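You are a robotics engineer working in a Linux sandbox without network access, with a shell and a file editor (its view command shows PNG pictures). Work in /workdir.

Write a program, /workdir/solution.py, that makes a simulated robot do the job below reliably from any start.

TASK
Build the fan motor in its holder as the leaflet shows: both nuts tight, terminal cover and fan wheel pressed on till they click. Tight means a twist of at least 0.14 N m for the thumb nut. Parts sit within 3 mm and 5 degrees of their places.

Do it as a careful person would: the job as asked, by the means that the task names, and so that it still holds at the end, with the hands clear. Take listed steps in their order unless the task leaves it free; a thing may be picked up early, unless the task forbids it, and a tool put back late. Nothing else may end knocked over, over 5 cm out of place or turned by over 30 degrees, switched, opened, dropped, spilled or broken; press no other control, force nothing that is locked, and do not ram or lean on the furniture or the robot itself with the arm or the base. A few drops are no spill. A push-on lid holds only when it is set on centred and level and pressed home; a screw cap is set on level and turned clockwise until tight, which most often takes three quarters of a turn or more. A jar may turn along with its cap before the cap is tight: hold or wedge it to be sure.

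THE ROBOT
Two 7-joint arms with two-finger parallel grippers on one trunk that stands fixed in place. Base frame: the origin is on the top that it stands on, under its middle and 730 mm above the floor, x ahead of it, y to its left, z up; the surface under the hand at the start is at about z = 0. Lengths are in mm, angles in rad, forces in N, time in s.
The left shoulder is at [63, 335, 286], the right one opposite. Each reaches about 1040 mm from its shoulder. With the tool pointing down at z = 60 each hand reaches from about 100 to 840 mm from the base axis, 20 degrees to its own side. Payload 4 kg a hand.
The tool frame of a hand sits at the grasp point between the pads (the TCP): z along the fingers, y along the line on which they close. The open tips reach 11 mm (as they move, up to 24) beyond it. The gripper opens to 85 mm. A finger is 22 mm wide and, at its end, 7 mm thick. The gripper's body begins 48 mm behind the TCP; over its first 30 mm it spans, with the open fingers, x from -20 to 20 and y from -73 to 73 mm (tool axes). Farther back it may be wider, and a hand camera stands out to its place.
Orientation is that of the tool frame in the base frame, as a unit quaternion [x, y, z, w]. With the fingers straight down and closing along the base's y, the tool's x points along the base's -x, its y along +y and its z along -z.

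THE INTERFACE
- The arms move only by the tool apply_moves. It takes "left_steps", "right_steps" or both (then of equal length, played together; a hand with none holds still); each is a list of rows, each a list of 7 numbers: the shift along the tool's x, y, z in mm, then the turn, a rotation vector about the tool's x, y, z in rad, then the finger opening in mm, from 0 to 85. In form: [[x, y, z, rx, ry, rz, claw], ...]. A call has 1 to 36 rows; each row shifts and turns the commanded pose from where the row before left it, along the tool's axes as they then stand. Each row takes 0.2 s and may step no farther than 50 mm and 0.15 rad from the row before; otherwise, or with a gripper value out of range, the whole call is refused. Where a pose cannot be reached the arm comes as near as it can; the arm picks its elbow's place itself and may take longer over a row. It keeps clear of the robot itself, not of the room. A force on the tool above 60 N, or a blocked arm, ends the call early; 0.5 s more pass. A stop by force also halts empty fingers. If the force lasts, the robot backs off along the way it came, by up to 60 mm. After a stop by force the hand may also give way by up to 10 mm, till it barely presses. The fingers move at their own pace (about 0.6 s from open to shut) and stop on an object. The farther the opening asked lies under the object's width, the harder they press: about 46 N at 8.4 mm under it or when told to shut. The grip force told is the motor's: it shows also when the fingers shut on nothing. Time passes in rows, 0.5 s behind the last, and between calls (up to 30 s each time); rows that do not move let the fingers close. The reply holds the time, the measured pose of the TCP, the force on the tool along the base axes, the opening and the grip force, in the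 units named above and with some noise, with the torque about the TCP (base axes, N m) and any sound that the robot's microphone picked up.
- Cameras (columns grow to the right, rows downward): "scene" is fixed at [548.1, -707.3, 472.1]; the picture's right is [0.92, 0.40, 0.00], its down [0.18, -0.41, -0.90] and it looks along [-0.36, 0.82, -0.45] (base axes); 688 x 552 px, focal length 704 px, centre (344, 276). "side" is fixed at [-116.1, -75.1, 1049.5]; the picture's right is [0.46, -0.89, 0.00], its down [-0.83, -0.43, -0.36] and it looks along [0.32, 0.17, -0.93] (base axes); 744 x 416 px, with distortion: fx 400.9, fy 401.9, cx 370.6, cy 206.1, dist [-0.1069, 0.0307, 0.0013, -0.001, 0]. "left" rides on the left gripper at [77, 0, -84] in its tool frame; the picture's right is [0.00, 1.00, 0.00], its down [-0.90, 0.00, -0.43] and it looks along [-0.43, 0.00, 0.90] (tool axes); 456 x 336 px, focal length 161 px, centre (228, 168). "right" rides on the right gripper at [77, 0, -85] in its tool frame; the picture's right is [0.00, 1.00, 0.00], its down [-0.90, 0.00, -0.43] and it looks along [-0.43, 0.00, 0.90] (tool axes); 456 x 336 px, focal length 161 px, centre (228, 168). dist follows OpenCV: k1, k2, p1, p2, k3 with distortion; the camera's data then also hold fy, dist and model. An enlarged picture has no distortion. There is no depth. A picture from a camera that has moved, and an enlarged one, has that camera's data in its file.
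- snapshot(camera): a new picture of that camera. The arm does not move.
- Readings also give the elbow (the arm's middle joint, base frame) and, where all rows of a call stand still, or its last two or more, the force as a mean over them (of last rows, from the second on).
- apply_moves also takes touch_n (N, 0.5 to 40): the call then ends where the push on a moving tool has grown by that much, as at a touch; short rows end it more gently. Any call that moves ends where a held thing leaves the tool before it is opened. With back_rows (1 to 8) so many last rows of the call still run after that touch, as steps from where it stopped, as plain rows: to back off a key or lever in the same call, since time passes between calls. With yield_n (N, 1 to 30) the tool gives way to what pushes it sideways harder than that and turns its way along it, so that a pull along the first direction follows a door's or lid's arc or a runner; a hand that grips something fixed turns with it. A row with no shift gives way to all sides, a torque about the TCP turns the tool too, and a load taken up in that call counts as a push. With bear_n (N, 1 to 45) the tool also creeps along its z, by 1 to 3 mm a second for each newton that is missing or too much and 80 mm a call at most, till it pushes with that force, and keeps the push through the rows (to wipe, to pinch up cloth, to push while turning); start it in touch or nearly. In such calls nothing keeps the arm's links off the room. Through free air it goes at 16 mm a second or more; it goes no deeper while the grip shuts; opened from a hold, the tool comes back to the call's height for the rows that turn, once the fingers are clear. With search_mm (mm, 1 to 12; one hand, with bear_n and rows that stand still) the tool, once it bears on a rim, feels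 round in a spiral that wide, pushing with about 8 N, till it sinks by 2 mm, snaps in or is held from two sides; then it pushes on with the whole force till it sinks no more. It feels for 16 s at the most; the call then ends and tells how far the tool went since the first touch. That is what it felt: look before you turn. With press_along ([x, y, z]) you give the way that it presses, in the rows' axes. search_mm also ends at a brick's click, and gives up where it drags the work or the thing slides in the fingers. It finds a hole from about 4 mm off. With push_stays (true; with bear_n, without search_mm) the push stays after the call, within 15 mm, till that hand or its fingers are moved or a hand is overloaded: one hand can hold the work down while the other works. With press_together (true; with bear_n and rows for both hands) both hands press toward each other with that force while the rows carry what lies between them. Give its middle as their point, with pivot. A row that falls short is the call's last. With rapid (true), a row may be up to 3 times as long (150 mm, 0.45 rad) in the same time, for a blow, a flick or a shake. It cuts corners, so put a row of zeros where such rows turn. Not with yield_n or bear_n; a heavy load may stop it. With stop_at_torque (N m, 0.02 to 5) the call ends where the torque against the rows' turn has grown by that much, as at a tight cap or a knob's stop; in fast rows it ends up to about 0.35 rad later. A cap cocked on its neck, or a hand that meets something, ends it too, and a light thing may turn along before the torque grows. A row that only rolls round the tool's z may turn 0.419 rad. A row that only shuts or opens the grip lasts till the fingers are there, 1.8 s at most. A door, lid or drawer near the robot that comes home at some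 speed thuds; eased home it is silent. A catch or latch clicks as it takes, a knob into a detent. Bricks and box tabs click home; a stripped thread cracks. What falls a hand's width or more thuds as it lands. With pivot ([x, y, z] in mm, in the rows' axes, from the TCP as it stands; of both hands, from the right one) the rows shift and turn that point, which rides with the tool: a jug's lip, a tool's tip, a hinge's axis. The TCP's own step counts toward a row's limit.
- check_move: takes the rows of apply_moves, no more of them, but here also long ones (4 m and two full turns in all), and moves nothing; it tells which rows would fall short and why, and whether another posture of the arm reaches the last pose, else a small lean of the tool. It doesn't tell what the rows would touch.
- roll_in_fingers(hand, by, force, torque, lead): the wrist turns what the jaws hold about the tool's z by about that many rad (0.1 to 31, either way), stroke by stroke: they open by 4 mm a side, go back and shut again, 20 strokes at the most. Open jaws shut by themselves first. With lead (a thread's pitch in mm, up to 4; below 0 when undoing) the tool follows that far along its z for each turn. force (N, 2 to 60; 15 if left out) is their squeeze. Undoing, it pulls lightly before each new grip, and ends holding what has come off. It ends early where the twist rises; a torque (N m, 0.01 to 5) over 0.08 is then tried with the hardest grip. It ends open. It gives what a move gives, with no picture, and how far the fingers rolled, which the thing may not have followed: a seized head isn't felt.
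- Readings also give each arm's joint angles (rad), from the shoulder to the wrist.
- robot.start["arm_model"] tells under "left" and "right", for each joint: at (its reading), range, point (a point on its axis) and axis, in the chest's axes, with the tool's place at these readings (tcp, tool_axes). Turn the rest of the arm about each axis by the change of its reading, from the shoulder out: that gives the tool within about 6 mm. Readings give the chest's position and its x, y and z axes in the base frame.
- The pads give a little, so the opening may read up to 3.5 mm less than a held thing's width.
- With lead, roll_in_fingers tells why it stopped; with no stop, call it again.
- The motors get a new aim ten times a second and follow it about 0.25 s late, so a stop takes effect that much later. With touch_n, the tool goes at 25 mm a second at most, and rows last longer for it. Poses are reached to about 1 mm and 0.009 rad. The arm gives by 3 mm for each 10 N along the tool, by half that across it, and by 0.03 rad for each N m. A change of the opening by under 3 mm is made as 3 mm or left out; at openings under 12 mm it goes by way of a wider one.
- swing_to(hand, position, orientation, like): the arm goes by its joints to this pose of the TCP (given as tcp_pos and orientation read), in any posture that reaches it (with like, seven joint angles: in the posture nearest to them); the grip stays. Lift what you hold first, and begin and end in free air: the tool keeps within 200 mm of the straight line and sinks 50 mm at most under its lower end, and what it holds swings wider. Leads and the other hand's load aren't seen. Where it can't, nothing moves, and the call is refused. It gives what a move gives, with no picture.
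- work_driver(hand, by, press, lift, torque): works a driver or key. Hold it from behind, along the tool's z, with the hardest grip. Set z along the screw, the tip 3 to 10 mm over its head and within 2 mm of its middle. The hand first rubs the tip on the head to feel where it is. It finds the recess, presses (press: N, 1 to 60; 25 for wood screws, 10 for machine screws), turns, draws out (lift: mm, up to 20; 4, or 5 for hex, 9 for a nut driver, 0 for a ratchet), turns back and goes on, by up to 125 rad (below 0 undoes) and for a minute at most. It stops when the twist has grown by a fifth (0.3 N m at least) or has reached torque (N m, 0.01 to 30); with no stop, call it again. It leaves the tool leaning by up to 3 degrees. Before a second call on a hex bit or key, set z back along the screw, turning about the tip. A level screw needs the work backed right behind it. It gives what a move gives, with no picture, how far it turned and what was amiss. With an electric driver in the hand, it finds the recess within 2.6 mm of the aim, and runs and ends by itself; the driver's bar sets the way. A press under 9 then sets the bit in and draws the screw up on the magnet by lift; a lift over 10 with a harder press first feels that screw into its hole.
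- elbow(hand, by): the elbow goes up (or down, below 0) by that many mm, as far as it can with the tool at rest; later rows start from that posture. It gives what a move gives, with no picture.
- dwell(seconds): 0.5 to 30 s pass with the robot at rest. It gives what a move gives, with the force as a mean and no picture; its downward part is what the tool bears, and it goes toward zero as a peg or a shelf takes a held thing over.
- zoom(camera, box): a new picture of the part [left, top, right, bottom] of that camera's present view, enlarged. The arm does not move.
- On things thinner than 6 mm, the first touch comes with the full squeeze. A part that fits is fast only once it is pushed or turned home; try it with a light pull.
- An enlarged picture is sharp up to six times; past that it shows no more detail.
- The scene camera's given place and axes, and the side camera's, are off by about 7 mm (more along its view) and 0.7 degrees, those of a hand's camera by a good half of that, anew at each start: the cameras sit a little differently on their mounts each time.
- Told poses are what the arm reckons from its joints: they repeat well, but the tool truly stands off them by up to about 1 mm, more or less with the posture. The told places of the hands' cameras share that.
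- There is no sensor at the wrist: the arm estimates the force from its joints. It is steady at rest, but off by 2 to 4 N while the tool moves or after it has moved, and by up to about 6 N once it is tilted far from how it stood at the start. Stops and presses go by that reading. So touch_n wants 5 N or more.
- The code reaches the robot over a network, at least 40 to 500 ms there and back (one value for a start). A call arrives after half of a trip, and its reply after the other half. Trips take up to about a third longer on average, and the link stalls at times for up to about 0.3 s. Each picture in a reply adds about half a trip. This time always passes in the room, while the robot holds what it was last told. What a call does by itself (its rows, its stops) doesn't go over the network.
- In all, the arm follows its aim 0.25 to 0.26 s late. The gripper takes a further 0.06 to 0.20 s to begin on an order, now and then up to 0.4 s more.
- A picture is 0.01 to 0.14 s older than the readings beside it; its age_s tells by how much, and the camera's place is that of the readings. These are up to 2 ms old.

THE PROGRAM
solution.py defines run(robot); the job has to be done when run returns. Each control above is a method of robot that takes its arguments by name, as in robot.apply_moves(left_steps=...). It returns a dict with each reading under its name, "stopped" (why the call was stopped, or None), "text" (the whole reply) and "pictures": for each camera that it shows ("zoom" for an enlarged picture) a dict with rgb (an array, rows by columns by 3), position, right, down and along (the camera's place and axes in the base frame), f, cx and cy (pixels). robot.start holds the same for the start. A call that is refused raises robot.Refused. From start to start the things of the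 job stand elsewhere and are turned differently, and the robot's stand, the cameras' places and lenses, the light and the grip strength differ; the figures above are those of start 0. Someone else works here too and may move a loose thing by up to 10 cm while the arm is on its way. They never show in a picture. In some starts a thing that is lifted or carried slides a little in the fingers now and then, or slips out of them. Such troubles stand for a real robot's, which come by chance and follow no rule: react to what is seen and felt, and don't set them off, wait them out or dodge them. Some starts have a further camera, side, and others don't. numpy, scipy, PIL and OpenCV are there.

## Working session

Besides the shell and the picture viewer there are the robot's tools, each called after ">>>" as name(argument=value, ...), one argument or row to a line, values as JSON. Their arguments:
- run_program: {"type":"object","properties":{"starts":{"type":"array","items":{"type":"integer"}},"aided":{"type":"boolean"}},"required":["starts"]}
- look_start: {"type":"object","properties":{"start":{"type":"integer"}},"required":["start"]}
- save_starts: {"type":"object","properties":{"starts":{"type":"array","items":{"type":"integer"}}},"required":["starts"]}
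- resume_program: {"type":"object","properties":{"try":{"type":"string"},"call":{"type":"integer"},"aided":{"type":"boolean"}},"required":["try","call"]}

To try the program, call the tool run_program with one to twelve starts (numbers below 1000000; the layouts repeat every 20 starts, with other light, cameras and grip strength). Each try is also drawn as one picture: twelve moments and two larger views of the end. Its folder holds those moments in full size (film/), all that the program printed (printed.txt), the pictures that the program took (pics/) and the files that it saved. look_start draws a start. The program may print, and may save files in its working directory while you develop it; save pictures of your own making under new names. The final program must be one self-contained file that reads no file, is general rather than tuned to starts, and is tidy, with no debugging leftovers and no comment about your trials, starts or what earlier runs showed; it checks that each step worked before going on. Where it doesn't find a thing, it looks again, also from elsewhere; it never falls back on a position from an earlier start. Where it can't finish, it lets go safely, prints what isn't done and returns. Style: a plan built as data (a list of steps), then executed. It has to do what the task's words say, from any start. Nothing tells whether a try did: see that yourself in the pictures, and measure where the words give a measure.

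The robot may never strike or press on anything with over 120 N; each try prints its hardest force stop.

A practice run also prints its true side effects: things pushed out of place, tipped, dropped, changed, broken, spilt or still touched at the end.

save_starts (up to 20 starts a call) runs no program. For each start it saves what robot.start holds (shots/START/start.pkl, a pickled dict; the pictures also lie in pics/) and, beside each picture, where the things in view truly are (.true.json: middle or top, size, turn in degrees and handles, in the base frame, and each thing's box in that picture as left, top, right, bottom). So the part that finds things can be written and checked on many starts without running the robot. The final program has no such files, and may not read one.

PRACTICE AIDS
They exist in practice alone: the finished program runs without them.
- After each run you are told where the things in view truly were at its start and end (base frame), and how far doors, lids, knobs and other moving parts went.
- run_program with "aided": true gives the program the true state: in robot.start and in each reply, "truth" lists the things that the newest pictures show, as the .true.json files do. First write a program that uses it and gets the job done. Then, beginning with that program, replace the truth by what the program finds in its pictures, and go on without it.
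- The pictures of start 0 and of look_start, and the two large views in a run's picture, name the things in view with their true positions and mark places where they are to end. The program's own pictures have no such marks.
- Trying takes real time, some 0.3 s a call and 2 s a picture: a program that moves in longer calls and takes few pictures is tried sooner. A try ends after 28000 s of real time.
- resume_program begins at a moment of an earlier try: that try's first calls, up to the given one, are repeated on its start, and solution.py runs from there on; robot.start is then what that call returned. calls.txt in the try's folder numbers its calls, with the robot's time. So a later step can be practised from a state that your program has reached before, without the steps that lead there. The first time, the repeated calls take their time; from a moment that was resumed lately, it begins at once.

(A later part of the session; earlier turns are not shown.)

```bash
cd /workdir && cat src/a_geometry.py src/b_shapes.py
```

```text
"""Builds the fan motor in its holder, following the leaflet.

The parts are found with the hand cameras by fitting their shapes to the edges in the pictures.
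PLAN lists the leaflet's steps; each is carried out and then checked. Lengths are in mm.
"""
import contextlib
import copy
import functools
import itertools
from collections import Counter
from dataclasses import dataclass, field, replace

import cv2
import numpy as np
from scipy import ndimage
from scipy.spatial.transform import Rotation


# ---------------------------------------------------------------- poses (4 x 4 matrices)

def shift(x=0.0, y=0.0, z=0.0):
    pose = np.eye(4)
    pose[:3, 3] = x, y, z
    return pose


def turn(x=0.0, y=0.0, z=0.0):
    """The turn by a rotation vector, in rad."""
    pose = np.eye(4)
    pose[:3, :3] = cv2.Rodrigues(np.array([x, y, z], float))[0]
    return pose


def twist(six):
    return shift(*six[:3]) @ turn(*six[3:6])


def inverse(pose):
    back = np.eye(4)
    back[:3, :3] = pose[:3, :3].T
    back[:3, 3] = -pose[:3, :3].T @ pose[:3, 3]
    return back


def moved(pose, points):
    return np.asarray(points, float) @ pose[:3, :3].T + pose[:3, 3]


def rotation_vector(pose):
    return Rotation.from_matrix(pose[:3, :3]).as_rotvec()


def distance(a, b):
    return float(np.linalg.norm(a[:3, 3] - b[:3, 3]))


def standing(x, y, yaw=0.0, z=0.0):
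    return shift(x, y, z) @ turn(z=yaw)


def pointing_down(yaw, pitch=0.0, roll=0.0):
    """Tool orientation. At yaw 0 the camera is on the robot's side; pitch leans the wrist away from it."""
    return turn(z=yaw) @ turn(y=pitch) @ turn(x=roll) @ np.diag([-1.0, 1.0, -1.0, 1.0])


def unit(vectors):
    return vectors / np.maximum(np.linalg.norm(vectors, axis=-1, keepdims=True), 1e-9)
# ---------------------------------------------------------------- shapes of the parts

def outline(half, corner, spacing):
    """Points along a rounded rectangle about the origin, with their outward normals."""
    points, normals = [], []
    core = np.array(half) - corner
    for k, signs in enumerate(((1, 1), (-1, 1), (-1, -1), (1, -1))):
        centre = core * signs
        count = int(np.ceil(corner * np.pi / 2 / spacing)) if corner > 0.9 else 0
        for angle in (k + (np.arange(count) + 0.5) / max(count, 1)) * np.pi / 2:
            normals.append((np.cos(angle), np.sin(angle)))
            points.append(centre + corner * np.array(normals[-1]))
        normal = np.array([-np.sin(k * np.pi / 2), np.cos(k * np.pi / 2)])
        length = 2 * core[k % 2]
        count = int(round(length / spacing))
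        for along in (np.arange(count) + 0.5) * length / max(count, 1):
            normals.append(normal)
            points.append(centre + corner * normal + along * np.array([-normal[1], normal[0]]))
    return np.array(points), np.array(normals)


@dataclass
class Prism:
    """An upright prism over a rounded rectangle. `shows` names its edges that are looked for."""
    half: tuple
    z: tuple
    corner: float = 0.0
    at: tuple = (0.0, 0.0)
    holes: tuple = ()
    shows: str = "top bottom sides holes"

    def distance(self, points, holes=False):
        x = np.abs(points[..., 0] - self.at[0]) - self.half[0] + self.corner
        y = np.abs(points[..., 1] - self.at[1]) - self.half[1] + self.corner
        flat = np.hypot(np.maximum(x, 0), np.maximum(y, 0)) + np.minimum(np.maximum(x, y), 0) - self.corner
        for hx, hy, radius in self.holes if holes else ():
            flat = np.maximum(flat, radius - np.hypot(points[..., 0] - hx, points[..., 1] - hy))
        z = np.maximum(self.z[0] - points[..., 2], points[..., 2] - self.z[1])
        return np.hypot(np.maximum(flat, 0), np.maximum(z, 0)) + np.minimum(np.maximum(flat, z), 0)

    def hides(self, points, eye):
        """Which of the points lie behind this prism as seen from the eye."""
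        rays = eye - points
        rays[np.abs(rays) < 1e-9] = 1e-9
        low = (np.r_[np.subtract(self.at, self.half), self.z[0]] - points) / rays
        high = (np.r_[np.add(self.at, self.half), self.z[1]] - points) / rays
        enter = np.maximum(np.minimum(low, high).max(1), 0)
        leave = np.minimum(np.maximum(low, high).min(1), 1)
        hidden = enter < leave
        if hidden.any() and (self.corner or self.holes):
            along = np.linspace(enter[hidden], leave[hidden], 10).T[:, :, None]
            probes = points[hidden, None] + along * rays[hidden, None]
            hidden[hidden] = (self.distance(probes, holes=True) < 1e-6).any(1)
        return hidden

    def rims(self, spacing):
        """Level edges, each as points, directions, and the way out of the material."""
        loops = []
        points, normals = outline(self.half, self.corner, spacing)
        for name, z, up in (("bottom", self.z[0], 0.3), ("top", self.z[1], 1.0)):
            if name in self.shows:
                loops.append((points + self.at, normals, z, up))
        for x, y, radius in self.holes if "holes" in self.shows else ():
            points, normals = outline((radius, radius), radius, min(spacing, radius / 2.5))
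            loops.append((points + (x, y), -normals, self.z[1], 1.0))
        return [np.column_stack([p, np.full(len(p), z), -n[:, 1], n[:, 0], 0 * n[:, 0], n, np.full(len(p), up)])
                for p, n, z, up in loops]

    def flanks(self, eye, spacing):
        """Upright edges: sharp corners, and where a round corner turns away from the eye."""
        if "sides" not in self.shows:
            return []
        heights = np.arange(self.z[0] + spacing, self.z[1] - spacing / 2, 1.5 * spacing)
        lines = []
        for signs in itertools.product((1, -1), repeat=2):
            centre = self.at + (np.array(self.half) - self.corner) * signs
            normals = [unit(np.array(signs, float))]
            if self.corner:
                towards = eye[:2] - centre
                span = np.linalg.norm(towards)
                opening = np.arccos(self.corner / max(span, self.corner))
                angles = np.arctan2(towards[1], towards[0]) + np.array([opening, -opening])
                normals = [n for n in np.column_stack([np.cos(angles), np.sin(angles)])
                           if (n * signs >= 0).all() and span > 2 * self.corner + 15]
            lines += [[(*(centre + self.corner * n), z, 0, 0, 1, *n, 0) for z in heights] for n in normals]
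        return [np.array(line) for line in lines if line]


def disc(radius, low, high, bore=0.0, at=(0.0, 0.0), shows="top bottom sides holes"):
    return Prism((radius, radius), (low, high), radius, at, ((*at, bore),) if bore else (), shows)


def bevelled(radius, low, high, bore=0.0, at=(0.0, 0.0), bevel=0.5, foot=True, mouth=0.6):
    """A ring or pin with bevelled top edges."""
    return [disc(radius, low + (bevel if foot else 0), high - bevel, bore, at),
            disc(radius - bevel, high - bevel, high, bore and bore + mouth, at, "top holes")]


@dataclass
class Shape:
    """Prisms, further edges (`curves`), and further room that it takes up (`swept`)."""
    prisms: list
    spacing: float = 1.2
    curves: list = field(default_factory=list)
    swept: list = field(default_factory=list)

    def __post_init__(self):
        self.rims = self.curves + [rim for prism in self.prisms for rim in prism.rims(self.spacing)]
        self.height = max(prism.z[1] for prism in self.prisms)
        extent = np.vstack([np.add(prism.at, np.outer((1, -1), prism.half)) for prism in self.prisms]
                           + [curve[:, :2] for curve in self.curves])
        low, high = extent.min(0), extent.max(0)
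        self.corners = np.array(list(itertools.product(*zip(low, high), (0.0, self.height))))
        self.middle = self.corners.mean(0)
        self.radius = np.linalg.norm(self.corners[0] - self.middle)
        hull = np.vstack([rim[::4, :3] for rim in self.rims] + [(*self.middle[:2], 0)])
        self.balls = np.column_stack([hull, np.ones(len(hull))])

    def edges(self, eye):
        """The edge points that the shape itself does not hide from the eye."""
        edges = np.vstack(self.rims + [line for prism in self.prisms for line in prism.flanks(eye, self.spacing)])
        return edges[~self.hides(edges[:, :3] + 0.25 * edges[:, 6:], eye)]

    def distance(self, points):
        return np.min([prism.distance(points, holes=True) for prism in self.prisms + self.swept], 0)

    def hides(self, points, eye, swept=False):
        return np.any([prism.hides(points, eye) for prism in self.prisms + self.swept * swept], 0)


def hollow(half, corner, z, x=0.0):
    """The rim of an opening in a part's underside."""
    points, normals = outline(half, corner, 1.2)
    ones = np.ones((len(points), 1))
    return np.hstack([points + (x, 0), z * ones, normals[:, ::-1] * (-1, 1), 0 * ones, -normals, -ones])


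def fan_blades():
    """The rims of the five pitched blades: straight flanks and an oval tip."""
    angles = np.linspace(-1.95, 1.95, 31)
    tip = np.column_stack([44 + 18 * np.cos(angles), 21.7 * np.sin(angles)])
    flank = np.linspace((13, -6.9), tip[0], 10, endpoint=False)
    rim = np.column_stack([np.vstack([flank, tip, flank[::-1] * (1, -1)]), np.zeros(51)])
    along = unit(np.gradient(rim, axis=0))
    blades = [shift(z=28.4) @ turn(z=k * 2 * np.pi / 5) @ turn(x=0.29) for k in range(5)]
    return [np.column_stack([moved(blade, rim), along @ blade[:3, :3].T, 0 * rim + (0, 0, 1)]) for blade in blades]


PLATE = 14.0
STUD = 28.0
STUD_TOP = 91.7
STUD_HOLES = ((-STUD, 0, 2.75), (STUD, 0, 2.75))
BAR_HOLES = [hollow((3, 3), 3, 0.2, x) for x in (-STUD, 0, STUD)]
TERMINAL = 46.0

SHAPES = {
    "bracket": Shape(
        [Prism((58, 55), (6, PLATE), 3, (0, 15), tuple((x, y, 2.6) for x in (-48, 48) for y in (-28, 58)), "top holes"),
         Prism((9.9, 6), (PLATE, 39.6), 0, (0, TERMINAL))]
        + [prism for x in (-STUD, STUD) for prism in (disc(2.5, PLATE, 90.5, at=(x, 0), shows="sides"),
                                                      disc(1.5, 90.5, STUD_TOP, at=(x, 0), shows="top"))], 2.5,
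        swept=[Prism((75, 72), (0, 13.5), 0, (0, 15))]),
    "bush": Shape([disc(8, 0.4, 11.6, 2.8)]),
    "spacer": Shape(bevelled(6.15, 0, 19, 2.8), 1.0),
    "collar": Shape(bevelled(7.5, 0, 8, 3.3)),
    "nut": Shape([disc(7, 0.3, 8), disc(10.6, 8.5, 19.7, 3.0)], curves=[hollow((3, 3), 3, 0.3)]),
    "cover": Shape([Prism((10.25, 6.25), (0, 13.8))], curves=[hollow((8.2, 4.2), 0, 0)]),
    "bridge": Shape([Prism((38, 11), (0.2, 8), 8), disc(8, 8.3, 10.6, 3.2)]
                    + [disc(6, 8.3, 13.7, 2.75, (x, 0)) for x in (-STUD, STUD)], 1.5, BAR_HOLES),
    "strap": Shape([Prism((38, 11), (0.2, 8), 8, holes=STUD_HOLES), disc(8, 8.3, 10.6, 3.2)], 1.5, BAR_HOLES),
    "stator": Shape(
        [Prism((36, 25), (0, 14), 6, holes=STUD_HOLES + ((0, 0, 15.6),)),
         Prism((16, 14), (0, 22), 4, (0, TERMINAL), shows=""), Prism((8, 4), (22, 29.2), 0, (0, TERMINAL))]
        + [prism for sign in (-1, 1) for prism in (Prism((5.2, 15.4), (0, 13.7), 0, (sign * 24.6, 40.4)),
                                                   Prism((1, 16), (0, 25), 0, (sign * 18, 47), shows="top"))], 2.0),
    "rotor": Shape([disc(2.9, 0.5, 13, shows="bottom sides"), disc(5.5, 13.2, 16, shows="bottom"), disc(15, 16.5, 30.5),
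                    disc(7.4, 31, 39.8), disc(2.9, 40, 75, shows="bottom sides"), disc(2, 75, 76, shows="top")]),
    "fan": Shape([disc(11, 0, 28, shows=""), disc(11, 28.4, 47)], 2.0, fan_blades(),
                 [disc(radius, low, high, at=moved(turn(z=k * 2 * np.pi / 5), (out, 0, 0))[:2]) for k in range(5)
                  for radius, low, high, out in ((12, 24, 32.4, 21), (21, 21, 35, 42))]),
}
GRIPPED_SHAPES = dict(SHAPES, bush=Shape([disc(7.5, 0.4, 11.6, 2.6)]))
HOLDER_RIM = Shape([Prism(half, (0, 13.5), 0, (sign * x, 15 + sign * y)) for sign in (-1, 1)
                    for half, x, y in (((10, 74), 67, 0), ((77, 10), 0, 64))])


def tipped(degrees, height, over, spin=0.0):
    """The pose of a part tipped about y, with the point of its axis at `over` that high over the origin."""
    return shift(z=height) @ turn(y=np.radians(degrees)) @ turn(z=spin) @ shift(z=-over)


UPRIGHT = np.eye(4)
# The ways in which a part may lie after a fall, each with its width along y (None if it is held as when upright).
FALLS = {
    "bush": [(tipped(90, 8, 7), 16)],
    "spacer": [(tipped(90, 6.15, 11), 12.3)],
    "collar": [(tipped(90, 7.5, 4), 15)],
    "nut": [(tipped(90, 10.6, 14), 21.5), (tipped(66, 11.9, 14), 21.5), (tipped(180, 6, 14), 21.5)],
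    "cover": [(tipped(90, 6.25, 8, np.pi / 2), 20.6), (tipped(90, 10.25, 8), 12.6), (tipped(180, 7, 7, np.pi / 2), 20.6)],
    "bridge": [(tipped(90, 11, 4, np.pi / 2), 76), (tipped(180, 10, 4, np.pi / 2), 76)],
    "strap": [(tipped(90, 11, 4, np.pi / 2), 76), (tipped(180, 7, 4, np.pi / 2), 76)],
    "stator": [],
    "rotor": [(tipped(90, 15, 25), 30), (tipped(105, 16, 25), 30)],
    "fan": [(tipped(30, 5.5, 0, -0.6), None)],
}


def rests(kind):
    return [UPRIGHT] + [pose for pose, _ in FALLS[kind]]


def finger_shape(opening):
    """What the fingers hide, in the tool frame."""
    face, tip = opening / 2, tip_reach(opening)
    return Shape([Prism(half, z, at=(0, sign * y), shows="") for sign in (1, -1) for half, z, y in (
        ((12, 5), (tip - 12, tip + 1), face + 5.1), ((12.5, 8), (tip - 38, tip - 12), face + 8.1),
        ((21, 20), (-75, tip - 38), max(face - 25, 8) + 21))])
```

```bash
cd /workdir && cat src/c_vision.py src/e_hands.py
```

```text
# ---------------------------------------------------------------- fitting shapes to pictures

MAT, PLAIN, DARK, BLUE, GOLD, ORANGE, RED, GLARE, UNSEEN = range(9)
TABLE = ((-100, 760), (-700, 820))


def mat_tone(picture):
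    """The log colour of the green mat, which serves as the camera's white balance."""
    red, green, blue = picture["rgb"].astype(float).transpose(2, 0, 1)
    return np.log(np.median(picture["rgb"][(green > 1.08 * red) & (green > 1.03 * blue)], 0) + 16)


@dataclass
class Outline:
    """A shape's edge points where a picture has shown them. It can be fitted like a shape."""
    points: np.ndarray
    middle: np.ndarray

    def edges(self, eye):
        return self.points


class View:
    """A picture, the pose of its camera, its colours and its edges. `blinds` are shapes that block the sight."""

    def __init__(self, picture, camera, mat, blinds=()):
        self.rgb = picture["rgb"]
        self.focal = picture["f"]
        self.centre = np.array([picture["cx"], picture["cy"]]) - 0.5
        self.size = np.array(self.rgb.shape[1::-1])
        self.camera = camera
        self.mat = mat
        self.blinds = list(blinds)
        self._slopes = {}

    def crop(self, points, margin=12):
        pixels = self.project(points)
        low = np.clip(pixels.min(0) - margin, 0, self.size - 8).astype(int)
        high = np.clip(pixels.max(0) + margin, low + 8, self.size).astype(int)
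        cx, cy = self.centre + 0.5 - low
        picture = dict(rgb=self.rgb[low[1]:high[1], low[0]:high[0]], f=self.focal, cx=cx, cy=cy)
        return View(picture, self.camera, self.mat, self.blinds)

    def tone(self, blur):
        """The log colour, with the mat's as zero."""
        return cv2.GaussianBlur(np.log(self.rgb + np.float32(16)) - self.mat.astype(np.float32), (0, 0), blur)

    def colours(self):
        red, green, blue = cv2.split(self.tone(0.7))
        vividness, hue = cv2.cartToPolar(red - green - 0.2, blue - green - 0.11, angleInDegrees=True)
        colours = np.where(green < -0.3, DARK, PLAIN).astype(np.uint8)
        for colour, low, high in ((RED, 0, 30), (BLUE, 90, 165), (GOLD, 240, 298), (ORANGE, 298, 333), (RED, 333, 361)):
            colours[(vividness > 0.22) & (hue >= low) & (hue < high)] = colour
        colours[(np.hypot(red - green, blue - green) < 0.11) & (green > -0.8)] = MAT
        colours[(colours <= PLAIN) & (self.rgb[..., :2].min(-1) > 235)] = GLARE
        return colours

    def without(self, colours, solids):
        """A copy in which these colours count as unseen where it looks at one of the solids, unless much darker."""
        view, eye = copy.copy(self), self.camera[:3, 3]
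        pixels = np.argwhere(np.isin(self.colours, colours))
        rays = np.column_stack([(pixels[:, ::-1] - self.centre) / self.focal, np.ones(len(pixels))]) @ self.camera[:3, :3].T
        pixels = pixels[~self.unhidden(eye - rays * eye[2] / np.minimum(rays[:, 2:], -0.1), solids)]
        light = self.tone(0.7)[(*pixels.T, 1)]
        view.colours = self.colours.copy()
        if len(pixels):
            view.colours[tuple(pixels[light > np.median(light) - 0.25].T)] = UNSEEN
        return view

    def on_table(self, layer, cell, height=0.0, outside=UNSEEN):
        """A layer of the picture, laid out on a level grid over the table: rows along x, columns along y."""
        grid = np.array([[0, cell, TABLE[0][0]], [cell, 0, TABLE[1][0]], [0, 0, height], [0, 0, 1]])
        lens = np.array([[self.focal, 0, self.centre[0]], [0, self.focal, self.centre[1]], [0, 0, 1]])
        size = [len(np.arange(*span, cell)) for span in TABLE[::-1]]
        return cv2.warpPerspective(layer, lens @ inverse(self.camera)[:3] @ grid, size, borderValue=outside,
                                   flags=cv2.INTER_NEAREST | cv2.WARP_INVERSE_MAP)

    def silhouette(self, shape, pose, others=(), swept=False):
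        """Colours on a grid round the shape, where the shape shows in it, and where other things do."""
        corners = self.project(moved(pose, shape.middle + 1.25 * (shape.corners - shape.middle)))
        low, high = np.maximum(corners.min(0) - 6, 0), np.minimum(corners.max(0) + 6, self.size - 1)
        stride = int(max(high - low) / 60) + 1
        pixels = np.mgrid[int(low[0]):int(max(high[0], low[0] + 1)):stride,
                          int(low[1]):int(max(high[1], low[1] + 1)):stride].T.clip(0, self.size - 1)
        rays = np.dstack([(pixels - self.centre) / self.focal, np.ones(pixels.shape[:2])]).reshape(-1, 3)
        middle = moved(inverse(self.camera) @ pose, shape.middle)[2]
        to_shape = inverse(pose) @ self.camera
        inside = shape.hides(moved(to_shape, rays * (middle + 2 * shape.radius)), to_shape[:3, 3], swept)
        blocked = ~self.unhidden(moved(self.camera, rays * middle), others)
        return self.colours[pixels[..., 1], pixels[..., 0]], *(mask.reshape(pixels.shape[:2]) for mask in (inside, blocked))

    def pixels(self, local):
        """Where points given in the camera's frame show."""
        return local[..., :2] / np.maximum(local[..., 2:], 1.0) * self.focal + self.centre

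    def project(self, points):
        return self.pixels(moved(inverse(self.camera), points))

    def covers(self, pixels, margin=3):
        return np.all((pixels > margin) & (pixels < self.size - 1 - margin), -1)

    def scale(self, point):
        """Pixels per mm at that point."""
        return self.focal / max(moved(inverse(self.camera), point)[2], 1.0)

    def slopes(self, blur):
        if blur not in self._slopes:
            soft = self.tone(blur)
            self._slopes[blur] = [cv2.Sobel(soft, cv2.CV_32F, 1 - k, k) * (0.31 * np.hypot(blur, 0.8)) for k in (0, 1)]
        return self._slopes[blur]

    def contrast(self, pixels, normals, blur):
        """The step in log colour across the normals, for pixels of shape (rows, columns, 2)."""
        pixels = pixels.astype(np.float32)
        dx, dy = (cv2.remap(slope, pixels, None, cv2.INTER_LINEAR) for slope in self.slopes(blur))
        return np.sqrt(((dx * normals[..., :1] + dy * normals[..., 1:]) ** 2).mean(-1))

    def unhidden(self, points, others=()):
        free = self.covers(self.project(points))
        for shape, pose in [*self.blinds, *others]:
            back = inverse(pose)
            free[free] = ~shape.hides(moved(back, points[free]), moved(back, self.camera[:3, 3]), swept=True)
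        return free

    def edges(self, shape, pose, others=()):
        """The shape's edge points that can be seen, with their directions, in the shape's frame."""
        edges = shape.edges(moved(inverse(pose), self.camera[:3, 3]))
        return edges[self.unhidden(moved(pose, edges[:, :3] + 0.25 * edges[:, 6:]), others), :6]

    def trace(self, edges, to_camera):
        """Pixels of edge points, and the normals of the edges there."""
        pixels = self.pixels(moved(to_camera, edges[:, :3]))
        along = unit(self.pixels(moved(to_camera, edges[:, :3] + 0.2 * edges[:, 3:6])) - pixels)
        return pixels, along[:, ::-1] * (-1, 1)

    def nearest_edges(self, pixels, normals, reach):
        """For each pixel, how far along its normal the likeliest edge lies, and that edge's contrast."""
        steps = np.linspace(-1.6, 1.6, 33) * reach
        blur = 0.7 if reach < 5 else 1.2
        profile = self.contrast(pixels[:, None] + steps[:, None] * normals[:, None], normals[:, None], blur)
        before, here, after = profile[:, :-2], profile[:, 1:-1], profile[:, 2:]
        merit = (here >= before) * (here > after) * np.sqrt(here) * np.exp(-0.5 * (steps[1:-1] / (0.7 * reach)) ** 2)
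        best = (np.arange(len(pixels)), merit.argmax(1))
        bend = np.minimum(before[best] - 2 * here[best] + after[best], -1e-9)
        fine = np.clip(0.5 * (before[best] - after[best]) / bend, -0.5, 0.5) * (steps[1] - steps[0])
        return steps[1:-1][best[1]] + fine, here[best] * (merit[best] > 0)

    def outline(self, shape, pose, others):
        """The shape's edge points, each drawn onto the nearest clear edge of the picture."""
        edges, to_camera = self.edges(shape, pose, others), inverse(self.camera) @ pose
        pixels, normals = self.trace(edges, to_camera)
        offsets, contrasts = self.nearest_edges(pixels, normals, 3)
        points = moved(to_camera, edges[:, :3])
        points[:, :2] += normals * offsets[:, None] * points[:, 2:] / self.focal
        drawn = np.hstack([moved(inverse(to_camera), points), edges[:, 3:], 0 * points])
        return Outline(drawn[contrasts > 0.07], shape.middle)


@dataclass
class Fit:
    values: np.ndarray
    support: float
    count: int
    pose: np.ndarray = None


def fit_edges(sights, sigmas, reaches):
    """Adjusts unknowns, each zero give or take its sigma, till the edges of shapes lie on those of pictures.

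    A sight is (view, shape, others, to_camera), where to_camera(unknowns) gives the shape's pose in the
    camera's frame and `others` are (shape, pose) pairs that may hide it.
    """
    sigmas = np.asarray(sigmas, float)
    values = np.zeros(len(sigmas))
    free = np.flatnonzero(sigmas > 0)
    support, edges = np.zeros(0), []
    for round_, reach in enumerate(reaches):
        if round_ % 3 == 0:
            edges = [view.edges(shape, view.camera @ to_camera(values), others)
                     for view, shape, others, to_camera in sights]
        slopes, offsets, contrasts = [], [], []
        for (view, _, _, to_camera), points in zip(sights, edges):
            if len(points) == 0:
                continue
            pixels, normals = view.trace(points, to_camera(values))
            nudged = [view.pixels(moved(to_camera(values + 1e-3 * sigmas * (np.arange(len(values)) == k)),
                                        points[:, :3])) for k in free]
            slopes.append(np.stack([((other - pixels) * normals).sum(1) * 1e3 for other in nudged], 1))
            offset, contrast = view.nearest_edges(pixels, normals, reach)
            offsets.append(offset)
            contrasts.append(contrast)
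        if not slopes:
            break
        slope, offset, contrast = np.vstack(slopes), np.concatenate(offsets), np.concatenate(contrasts)
        clear = np.clip((contrast - 0.025) / 0.08, 0, 1)
        step = np.zeros(len(free))
        for _ in range(4):
            weight = clear / (1 + ((offset - slope @ step) / (0.4 * reach)) ** 2) ** 2 / 1.5 ** 2
            normal = slope.T @ (slope * weight[:, None]) + np.eye(len(free))
            step = np.linalg.solve(normal, slope.T @ (weight * offset) - values[free] / sigmas[free])
        values[free] += step * sigmas[free]
        support = clear * (np.abs(offset - slope @ step) < 1.3)
    return Fit(values, float(support.mean()) if len(support) else 0.0, len(support))


def refit(views, shape, pose, sigmas, others=(), reaches=(8, 5, 3, 2, 1.5, 1.5), axes=np.eye(4)):
    """Fits a shape's shift along the axes and its turn about them, through its own middle."""
    pivot = axes.copy()
    pivot[:3, 3] = moved(pose, shape.middle)
    local = inverse(pivot) @ pose

    def sight(view):
        return view, shape, others, lambda values: inverse(view.camera) @ pivot @ twist(values) @ local

    fit = fit_edges([sight(view) for view in views], sigmas, reaches)
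    fit.pose = pivot @ twist(fit.values) @ local
    return fit


def edge_merits(view, edges, poses, blur):
    """For each of the poses, how well it lays the edge points on edges of the picture."""
    if len(edges) == 0:
        return np.zeros(len(poses))
    edges, merits = edges[::len(edges) // 150 + 1], []
    both = np.vstack([edges[:, :3], edges[:, :3] + 0.2 * edges[:, 3:6]])
    for first in range(0, len(poses), 300):
        to_camera = inverse(view.camera) @ np.array(poses[first:first + 300])
        pixels, ahead = np.split(view.pixels(both @ to_camera[:, :3, :3].swapaxes(1, 2) + to_camera[:, None, :3, 3]), 2, 1)
        contrast = view.contrast(pixels, unit(ahead - pixels)[..., ::-1] * (-1, 1), blur)
        merits.append((contrast / (contrast + 0.15)).sum(1))
    return np.concatenate(merits)


def search_edges(view, edges, poses, blur):
    return poses[edge_merits(view, edges, poses, blur).argmax()]
# ---------------------------------------------------------------- moving a hand and taking pictures

class Trouble(Exception):
    """A step did not go as planned."""


class NoWay(Trouble):
    """A move cannot be made, and has not been begun."""


class Hand:
    """One arm with its gripper and camera. `readings` is shared by both hands and holds the last reply."""

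    def __init__(self, robot, side, readings):
        self.robot, self.side, self.readings = robot, side, readings
        self.sign = 1 if side == "left" else -1
        self.arm = Arm(side, robot.start)
        self.aim = self.tool
        self.claw = 85.0
        self.lens = np.eye(4)
        self.holding = None
        self.sounds = ""
        self.park = shift(400, 370 * self.sign, 470) @ pointing_down(-0.7 * self.sign)
        self.park_joints = self.arm.solve(self.park)
        picture = robot.start["pictures"][side]
        self.mat = mat_tone(picture)
        self.wide = View(picture, np.eye(4), self.mat)

    @property
    def tool(self):
        pose = shift(*self.readings[self.side + "_tcp_pos"])
        pose[:3, :3] = Rotation.from_quat(self.readings[self.side + "_orientation"]).as_matrix()
        return pose

    @property
    def joints(self):
        return np.array(self.readings[self.side + "_joint angles"])

    @property
    def opening(self):
        return self.readings[self.side + "_gripper_width"]

    @property
    def force(self):
        return np.array(self.readings[self.side + "_wrist_force"])

    @property
    def grips(self):
        return self.opening > 2 and self.readings[self.side + "_grip_force"] > 2.5

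    @property
    def load(self):
        """Balls round the held part, in the tool frame."""
        return [placed(self.holding.pose, self.holding.shape.balls)] if self.holding else []

    def call(self, control, **arguments):
        try:
            reply = getattr(self.robot, control)(**arguments)
        except self.robot.Refused as refusal:
            raise NoWay(f"{control} was refused: {refusal}") from None
        self.readings.update(reply)
        self.sounds += str(reply.get("heard") or "")
        return reply

    def rows(self, start, goals, step):
        """Rows that lead in straight lines through the goals."""
        rows = []
        for goal in goals:
            spin = rotation_vector(inverse(start) @ goal)
            most_turn = 0.4 if np.hypot(*spin[:2]) < 1e-6 and distance(start, goal) < 1e-6 else 0.14
            count = int(np.ceil(max(1, distance(start, goal) / step, np.linalg.norm(spin) / most_turn)))
            stride = (goal[:3, 3] - start[:3, 3]) / count
            for k in range(count):
                axes = (start @ turn(*(spin * k / count)))[:3, :3]
                rows.append([*map(float, stride @ axes), *map(float, spin / count), float(self.claw)])
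            start = goal
        return rows

    def go(self, *goals, claw=None, step=40.0, rest=0, **options):
        """Moves through the tool poses and rests for some rows. Returns the reply."""
        self.claw = self.claw if claw is None else float(np.clip(claw, 0, 85))
        rows = self.rows(self.aim, goals, step) + [[0.0] * 6 + [self.claw]] * rest
        for first in range(0, len(rows), 36):
            reply = self.call("apply_moves", **{self.side + "_steps": rows[first:first + 36]}, **options)
            if reply["stopped"]:
                break
        self.aim = self.tool if reply["stopped"] or "bear_n" in options else (goals or [self.aim])[-1]
        return reply

    def glide(self, *goals, **options):
        """Moves through free air; any stop is trouble."""
        stopped = self.go(*goals, **options)["stopped"]
        if stopped or distance(self.tool, self.aim) > 5:
            self.aim = self.tool
            raise Trouble(stopped or f"the {self.side} arm fell short")

    def rise(self, height):
        """Goes straight up till the TCP is at least that high. After a push, the first stretch only unloads the arm."""
        for _ in range(3):
            if self.aim[2, 3] < height - 1:
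                stopped = self.go(shift(z=height - self.aim[2, 3]) @ self.aim, step=15, rest=1)["stopped"]
                if stopped:
                    raise Trouble(stopped)
                if distance(self.tool, self.aim) > 1.5:
                    self.aim = self.tool

    def swing(self, goal, joints):
        reply = self.call("swing_to", hand=self.side, position=goal[:3, 3].tolist(), like=joints.tolist(),
                          orientation=Rotation.from_matrix(goal[:3, :3]).as_quat().tolist())
        self.aim = self.tool if reply["stopped"] else goal
        if reply["stopped"]:
            raise Trouble(reply["stopped"])

    def zoom(self, corner, size):
        box = [float(edge) for edge in (*corner, *(corner + size))]
        return self.call("zoom", camera=self.side, box=box)["pictures"]["zoom"]

    def view(self, picture):
        axes = np.array([picture[name] for name in ("right", "down", "along")]).T
        tool = self.tool
        tool[:3, :3] = Rotation.from_matrix(axes @ CAMERA_MOUNT[:3, :3].T).as_matrix()
        view = View(picture, tool @ CAMERA_MOUNT @ self.lens, self.mat, [(finger_shape(self.opening), tool)])
        view.tool = tool
        return view

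    def overview(self):
        """Six enlarged pictures, joined to one of all that shows as far down as the fingers."""
        size = self.wide.size / 3
        tiles = [[self.zoom(size * (column, row), size) for column in range(3)] for row in range(2)]
        return self.view(dict(tiles[0][0], rgb=np.vstack([np.hstack([tile["rgb"] for tile in row]) for row in tiles])))

    def look(self, points, margin=5.0):
        """An enlarged picture that shows the points, with a margin in mm."""
        local = moved(inverse(self.tool @ CAMERA_MOUNT @ self.lens), points)
        pixels = self.wide.pixels(local)
        low, high = pixels.min(0), pixels.max(0)
        size = high - low + 2 * margin * self.wide.focal / max(local[:, 2].min(), 50)
        size = self.wide.size * np.clip((size / self.wide.size).max(), 1 / 6, 0.99)
        return self.view(self.zoom(np.clip((low + high - size) / 2, 0, self.wide.size - size), size))
```

```bash
cd /workdir && cat src/f_bench.py; cat tmp/dev.py tmp/inject.py tmp/calls.py; ls runs | tail -20
```

```text
# ---------------------------------------------------------------- the bench, and ways over it

CELL = 4.0
LEVELS = np.array([20, 28, 36, 48, *range(60, 300, 20), 340, 400, 500, 1000])
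VIAS = ((380, 170, 300), (250, 0, 200), (230, -150, 190))


@dataclass(eq=False)
class Thing:
    kind: str
    pose: np.ndarray
    outline: Outline = None

    @property
    def shape(self):
        return SHAPES[self.kind]

    @property
    def corners(self):
        return moved(self.pose, self.shape.corners)

    @property
    def middle(self):
        return moved(self.pose, self.shape.middle)

    def is_near(self, other, within):
        return self.kind == other.kind and np.linalg.norm(self.middle - other.middle) < within


class Bench:
    """What is known to lie where, and how a hand gets about without touching it.

    `motor` is the bracket's pose, `fitted` holds parts in the bracket's frame, `loose` those on the table,
    and `clutter` holds, for each of the LEVELS, a map of distances from all else that reaches up to it.
    """

    def __init__(self, robot):
        readings = dict(robot.start)
        self.hands = [Hand(robot, side, readings) for side in ("left", "right")]
        self.motor = None
        self.fitted = []
        self.loose = []
        self.clutter = None

    def other(self, hand):
        return self.hands[hand is self.hands[0]]

    @property
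    def top(self):
        """The height of the motor as far as it is built."""
        return max([STUD_TOP] + [part.pose[2, 3] + part.shape.height for part in self.fitted])

    def assembly(self):
        """Shapes and poses of the bracket and of the parts on it."""
        if self.motor is None:
            return []
        return [(SHAPES["bracket"], self.motor)] + [(part.shape, self.motor @ part.pose) for part in self.fitted]

    def solids(self, skip=None):
        return self.assembly() + [(thing.shape, thing.pose) for thing in self.loose if thing is not skip]

    def things_gap(self, balls, skip=None):
        """The least distance of the balls from the motor and the loose parts, up to 40 mm."""
        least = 40.0
        for shape, pose in self.solids(skip):
            local = moved(inverse(pose), balls[:, :3])
            near = np.linalg.norm(local - shape.middle, axis=1) - balls[:, 3] < shape.radius + 40
            if near.any():
                least = min(least, (shape.distance(local[near]) - balls[near, 3]).min())
        return least

    def room_gap(self, balls, skip=None):
        """The least distance of the balls from all that stands on the table."""
        if self.clutter is None:
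            return self.things_gap(balls, skip)
        cells = np.clip(np.rint((balls[:, :2] - np.array(TABLE)[:, 0]) / CELL), 0, np.array(self.clutter.shape[:2]) - 1)
        level = self.clutter[tuple(cells.astype(int).T)]
        gaps = np.hypot(level, np.maximum(balls[:, 2:3] - LEVELS, 0)).min(1) - balls[:, 3] - CELL / 2
        return min(gaps.min(), self.things_gap(balls, skip))

    def leeway(self, hand, joints, opening, load=(), planning=False):
        """The free space round an arm in this posture, in mm. Planning takes the other arm to be parked."""
        other = self.other(hand)
        tool, upper, fore = hand.arm.links(joints)
        balls = placed(tool, np.vstack([HAND_BALLS + (0, 0, 0, 5), finger_balls(opening), *load]))
        body = np.vstack([MAST_BALLS, other.arm.balls(tuple(other.park_joints if planning else other.joints))])
        return min((balls[:, 2] - balls[:, 3]).min(), self.room_gap(np.vstack([balls, fore])),
                   gap(np.vstack([balls, upper, fore]), body) - 12, gap(balls, hand.arm.column) - 12)

    def posture(self, hand, tool, opening):
        """Joint angles that reach the tool pose with nothing in the way, or None."""
        for elbow_out in (0, 80, -80):
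            joints = hand.arm.solve(tool, elbow_out)
            if joints is not None and self.leeway(hand, joints, opening, planning=True) > 0:
                return joints
        return None

    def straight(self, hand, joints, start, goal, opening, planning=False):
        """The joint angles at the end of a straight move, or None if it is out of reach or touches something."""
        count = int(distance(start, goal) / 15) + 1
        elbow_out = hand.arm.elbow_out(joints)
        for part in np.arange(1, count + 1) / count:
            joints = hand.arm.solve(shift(*(part * (goal - start)[:3, 3])) @ start, elbow_out, joints)
            if joints is None or self.leeway(hand, joints, opening, planning=planning) < 0:
                return None
        return joints

    def posture_above(self, hand, tool, opening, rise):
        """The posture that far above a tool pose, if the hand can go straight down from there, or None."""
        joints = self.posture(hand, tool, opening)
        if joints is not None:
            return self.straight(hand, joints, tool, shift(z=rise) @ tool, opening, planning=True)
        return None

    def sweep_is_clear(self, hand, start, end, margin):
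        count = int(np.abs(end - start).max() / 0.04) + 2
        needed = np.minimum(2.5 * np.minimum(np.arange(count), np.arange(count)[::-1]), margin)
        return all(self.leeway(hand, joints, hand.opening, hand.load) > needed[k]
                   for k, joints in enumerate(np.linspace(start, end, count)) if k)

    def raised(self, hand, pose, joints):
        """The pose and poses straight above it, with their postures, as far up as the way is free."""
        ladder = [(pose, joints)]
        for _ in range(5):
            joints = self.straight(hand, joints, pose, shift(z=35) @ pose, hand.opening)
            if joints is None or pose[2, 3] > 270:
                break
            pose = shift(z=35) @ pose
            ladder.append((pose, joints))
        return ladder

    def route(self, hand, goal, joints, rung):
        """The way to the goal: a pose straight above the hand, then poses and postures to swing to.

        A higher rung makes the swings begin and end higher up, and at last forces a detour.
        """
        ladders = self.raised(hand, hand.aim, hand.joints), self.raised(hand, goal, joints)
        ends = sorted(itertools.product(*(ladder[min(rung, len(ladder) - 1):] for ladder in ladders)),
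                      key=lambda pair: pair[0][0][2, 3] + pair[1][0][2, 3])
        vias = [shift(x, y * hand.sign, z) @ pointing_down(np.pi - 0.6 * hand.sign) for x, y, z in VIAS]
        detours = [[]] * (rung < 3) + [[(via, hand.arm.solve(via))] for via in vias]
        for margin, stops, (first, last) in itertools.product((15, 6, 0), detours, ends):
            postures = [posture for _, posture in (first, *stops, last)]
            if all(self.sweep_is_clear(hand, a, b, margin) for a, b in zip(postures, postures[1:])):
                return first[0], [*stops, last]
        raise NoWay(f"there is no free way for the {hand.side} hand")

    def follow(self, hand, goal, joints):
        for rung in (0, 2, 3):
            up, stops = self.route(hand, goal, joints, rung)
            hand.rise(up[2, 3])
            with contextlib.suppress(NoWay):
                for pose, posture in stops:
                    hand.swing(pose, posture)
                if distance(goal, hand.aim) > 1:
                    hand.glide(goal)
                return
        raise NoWay(f"the {hand.side} arm refuses every way")

    def park(self, hand):
        if distance(hand.tool, hand.park) > 10:
            self.follow(hand, hand.park, hand.park_joints)

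    def travel(self, hand, goal, joints):
        """Takes the hand to a pose in free air, with the other hand out of the way."""
        self.park(self.other(hand))
        self.follow(hand, goal, joints)
# ======== development overlay (not part of the final program)
import os as _os, sys as _sys
LOG=open('trace.txt','w')
def P(*a):
    print(*[np.round(x,2) if isinstance(x,(np.ndarray,float)) else x for x in a],file=LOG,flush=True)
np.set_printoptions(precision=2,suppress=True,linewidth=170)
G={}
def _name(shape): return [n for n,s in [*SHAPES.items(),*GRIPPED_SHAPES.items()] if s.middle is shape.middle][0]
def _caller(n=2): return _sys._getframe(n).f_code.co_name
_refit=refit
def refit(views,shape,pose,*a,**k):
    f=_refit(views,shape,pose,*a,**k)
    if _caller()!='sightings':
        if _caller() not in('resting_pose','tumbled_pose'): P('   fit',_caller(),_name(shape),'pic',len(G['r'].log),f.values[:3],np.degrees(f.values[3:]).round(1),'sup',f.support,f.count)
        G['fits'].append(dict(call=len(G['r'].log),who=_caller(),kind=_name(shape),start=pose,pose=f.pose,support=f.support,camera=views[0].camera,tool=views[0].tool,
            others=[(_name(s),p) for s,p in (a[1] if len(a)>1 else ())]))
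    return f
_fe=fit_edges
def fit_edges(*a,**k):
    f=_fe(*a,**k)
    if _caller() in('watch_motor','calibrate'): P('   fit',_caller(),'pic',len(G['r'].log),f.values[:3],np.degrees(f.values[3:6]).round(2),f.values[6:8],'sup',f.support,f.count)
    return f
_lk=likeness
def likeness(*a,**k):
    s=_lk(*a,**k)
    if _caller() not in('sightings','<listcomp>','resting_pose','tumbled_pose'): P('     likeness',float(s))
    return s
_call=Hand.call
def _hc(h,control,**kw):
    r=_call(h,control,**kw)
    if control!='zoom' and (r['stopped'] or r.get('heard') or 'bear_n' in kw or control=='roll_in_fingers'):
        B=G['B']; part=h.tool@h.holding.pose if h.holding else h.tool
        if B.motor is not None: part=inverse(B.motor)@part
        ex=[l for l in r['text'].split('\n') if not l.startswith(('left','right','time','chest','stopped in','heard'))]
        P('   >',len(G['r'].log),_caller(3),{k:v for k,v in kw.items() if k in('touch_n','bear_n')},'at',part[:3,3].round(1),'F',h.force,'w',h.opening,(r['stopped'] or '').split('):')[-1][:60],r.get('heard') or '',' '.join(ex)[:150])
    return r
Hand.call=_hc
_pick=Carrier.pick
def _pk2(s,g):
    P('  pick',g.thing.kind,g.hand.side,g.thing.pose[:3,3].round(),'lean',round(180-np.degrees(tilt(g.thing.pose@g.tool))),round(180-np.degrees(tilt(g.goal@g.tool))),'w',g.grip.width,g.grip.at,'cost',g.cost,'call',len(G['r'].log),'staging'*bool(distance(g.goal,s.motor@shift(z=50))>70))
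    _pick(s,g); P('    holds',g.hand.opening,g.hand.readings[g.hand.side+'_grip_force'])
Carrier.pick=_pk2
_ts=Scout.take_stock
def _ts2(s,w,**k):
    m=bool(s.missing); _ts(s,w,**k)
    if w.start or (k and m): P('  stock',len(s.views),' '.join(f"{t.kind}({t.middle[0]:.0f},{t.middle[1]:.0f}{'/%.0f'%np.degrees(tilt(t.pose)) if t.pose[2,2]<.99 else ''})" for t in s.loose),'MISSING'*bool(s.missing),dict(s.missing) or '')
Scout.take_stock=_ts2
_hom=Builder.height_on_motor
def _hom2(*a,**k):
    h=_hom(*a,**k); P('     height',h); return h
Builder.height_on_motor=_hom2
_in=Scout.inspect
def _in2(s,t):
    n=len(G['fits']); p0=t.pose; a=len(G['r'].log); G['r'].tag='inspect'
    try: _in(s,t)
    finally:
        G['r'].tag=''; del G['fits'][n:]; G.setdefault('insp',[]).append(dict(a=a,b=len(G['r'].log),kind=t.kind,start=p0,pose=t.pose,others=[(_name(x),p) for x,p in s.solids(t)]))
        P('  inspect',t.kind,'calls',a,len(G['r'].log),moved(p0,t.shape.middle).round(),'->',t.middle.round(1),'tilt',round(np.degrees(tilt(t.pose))),G.pop('scores',''))
Scout.inspect=_in2
def _scored(f):
    def g(*a):
        r=f(*a); G['scores']=G.get('scores','')+' %s %.2f'%(f.__name__[:4],r[0]); return r
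    return g
resting_pose,tumbled_pose=_scored(resting_pose),_scored(tumbled_pose)
_hu=Scout.hunt
def _hu2(s,k): P('  hunt',k,'call',len(G['r'].log)); _hu(s,k)
Scout.hunt=_hu2
def tilt(pose): return np.arccos(np.clip(pose[2,2],-1,1))
_lr=Scout.look_round
def _lr2(s,*a):
    G['r'].tag='survey'; _lr(s,*a); G['r'].tag=''
Scout.look_round=_lr2
_lg=Carrier.let_go
def _lg2(s):
    if _caller()=='carry_out': _save(s,'r%d'%len(G['r'].log))
    _lg(s)
Carrier.let_go=_lg2
_print=print
def print(*a,**k):
    _print(*a,**k) if 'file' in k else (_print('[%d]'%len(G['r'].log),*[str(x)[:160] for x in a]),_print('!!',len(G['r'].log),*a,file=LOG,flush=True))
def _save(B,name):
    G['states'][name]=_pk.dumps(dict(index=G['i'],call=len(G['r'].log)+G['base'],motor=B.motor,fitted=[(t.kind,t.pose) for t in B.fitted],loose=[(t.kind,t.pose) for t in B.loose],
      readings={k:v for k,v in B.hands[0].readings.items() if k not in('pictures','arm_model')},hands=[(h.lens,h.aim,h.claw,h.sounds,h.holding and (h.holding.kind,h.holding.pose)) for h in B.hands]))
_co=Builder.carry_out
def _co2(B,step):
    G['B']=B; G['i']=[s is step for s in PLAN].index(True); R=G.get('resume')
    if R:
        if G['i']<R['index']: return
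        G['resume']=None; B.motor=R['motor']; B.fitted=[Thing(*x) for x in R['fitted']]; B.loose=[Thing(*x) for x in R['loose']]; B.clutter=R['clutter']
        B.hands[0].readings.update(R['readings']); B.hands[0].readings.update(G['now'])
        for h,(l,a,c,so,ho) in zip(B.hands,R['hands']): h.lens,h.aim,h.claw,h.sounds,h.holding=l,a,c,so,ho and Thing(*ho)
        if R['name'][0]=='r':
            act=getattr(B,step.action)
            def first(st): delattr(B,step.action); raise Trouble('resumed')
            setattr(B,step.action,first)
    _save(B,'s%d'%G['i']); P('STEP',G['i'],str(step),'call',len(G['r'].log),'t',B.hands[0].readings['time'])
    _co(B,step)
    if G['i']>=STOP_AFTER: raise KeyboardInterrupt
Builder.carry_out=_co2
_run=run
STOP_AFTER=99; RESUME=None
def run(robot):
    robot=G['r']=Recorder(robot); G.update(states={},fits=[],base=0)
    if RESUME:
        D=_pk.load(open(f'/workdir/runs/{RESUME[0]}/states.pkl','rb')); G['now']={k:v for k,v in robot.start.items() if k!='pictures'}
        G['resume']=_pk.loads(D['states'][RESUME[1]])|dict(clutter=None if D['clutter'] is None else D['clutter'].astype(float),name=RESUME[1]); G['base']=G['resume']['call']
        robot.start=_pk.load(open(f'/workdir/runs/{RESUME[0]}/log.pkl','rb'))['start']
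    try: _run(robot)
    except KeyboardInterrupt: pass
    except Exception: _tb.print_exc(file=LOG); LOG.flush(); print('CRASH',_tb.format_exc()[-300:])
    finally:
        robot.dump(); B=G['B']; P('END t',B.hands[0].readings['time'],'cpu',_time.process_time(),'MB',__import__('resource').getrusage(0).ru_maxrss//1024)
        _pk.dump(dict(states=G['states'],insp=G.get('insp',[]),fits=G['fits'],clutter=None if B.clutter is None else B.clutter.clip(-5,120).astype(np.int8),lens=[h.lens for h in B.hands]),open('states.pkl','wb'))
# ======== practice only: lets parts go over the motor to exercise the recovery
ATTEMPTS=3
INJECT={21:2,23:4,24:5,36:17,37:13,38:6,39:7,40:8,41:9,42:10,43:11,44:15}; FIRST=2; MOST=3
_tr=Bench.travel
def _tr2(s,hand,goal,joints):
    if _caller()!='slide_on' or s.attempt: return _tr(s,hand,goal,joints)
    import re
    m=re.search(r'start(\d+)',_os.getcwd()); key=int(m[1]) if m else int(abs(G['r'].start['left_tcp_pos'][0])*10)
    P('  key',key,_os.getcwd())
    if G['i']<INJECT.get(key,FIRST): return _tr(s,hand,goal,joints)
    if G.get('drops',0)>=MOST: raise KeyboardInterrupt
    G['drops']=G.get('drops',0)+1
    rng=np.random.default_rng(key*100+G['i']); a=rng.uniform(0,6.28); r=rng.uniform(8,45)
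    _tr(s,hand,goal,joints); hand.glide(shift(r*np.cos(a),r*np.sin(a),0)@goal,step=10)
    hand.go(claw=hand.opening+8,rest=4); hand.holding=None
    raise Trouble('INJECTED drop at %.0f mm'%r)
Bench.travel=_tr2

_hu3=Scout.hunt
def _hu4(s,k):
    n=len(s.loose); _hu3(s,k)
    tr=[np.array(t['centre']) for e in G['r'].log[-90:] for t in (e.get('reply',{}).get('truth') or []) if isinstance(t,dict) and k in t['name'] and 'bracket' not in t['name']]
    known=[t.middle for t in s.loose[:n]]+[moved(s.motor,t.middle) for t in s.fitted if t.kind==k]
    tr=[c for c in tr if all(np.linalg.norm(c-m)>9 for m in known)]
    P('  HUNT RESULT',s.loose[-1].middle if len(s.loose)>n else None,'true',tr[-1] if tr else None)
    if tr and (len(s.loose)==n or np.linalg.norm(s.loose[-1].middle-tr[-1])>10):
        print('HUNT MISSED',k,tr[-1]); del s.loose[n:]
        t=Thing(k,shift(*(tr[-1]-SHAPES[k].middle)))
        try: s.inspect(t); s.loose.append(t)
        except Trouble: raise KeyboardInterrupt
Scout.hunt=_hu4
import sys,pickle,numpy as np
def show(run,a,b):
    d=pickle.load(open(f'runs/{run}/log.pkl','rb'))
    for i,e in list(enumerate(d['log'],1))[a-1:b]:
        r=e.get('reply',{}); kw=e['kw']
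        side=kw.get('hand') or kw.get('camera') or ('left' if 'left_steps' in kw else 'right')
        rows=kw.get(side+'_steps')
        tr=[(t['name'].split()[-1],t['centre']) for t in (r.get('truth') or []) if isinstance(t,dict) and len(sys.argv)>4 and sys.argv[4] in t['name']]
        print(i,e['name'],side,len(rows) if rows else '',rows[-1][6] if rows else '','t',r.get('time'),r.get(side+'_tcp_pos'),'w',r.get(side+'_gripper_width'),'g',r.get(side+'_grip_force'),'F',r.get(side+'_wrist_force'),(r.get('stopped') or '')[-70:],r.get('heard') or '',tr or '',e.get('refused',''))
show(sys.argv[1],int(sys.argv[2]),int(sys.argv[3]))
022_start32
022_start33
022_start34
022_start35
023_start21
023_start23
023_start24
024_start21
025_start21
025_start23
025_start24
025_start36
025_start37
025_start38
025_start39
025_start40
025_start41
025_start42
025_start43
025_start44
```

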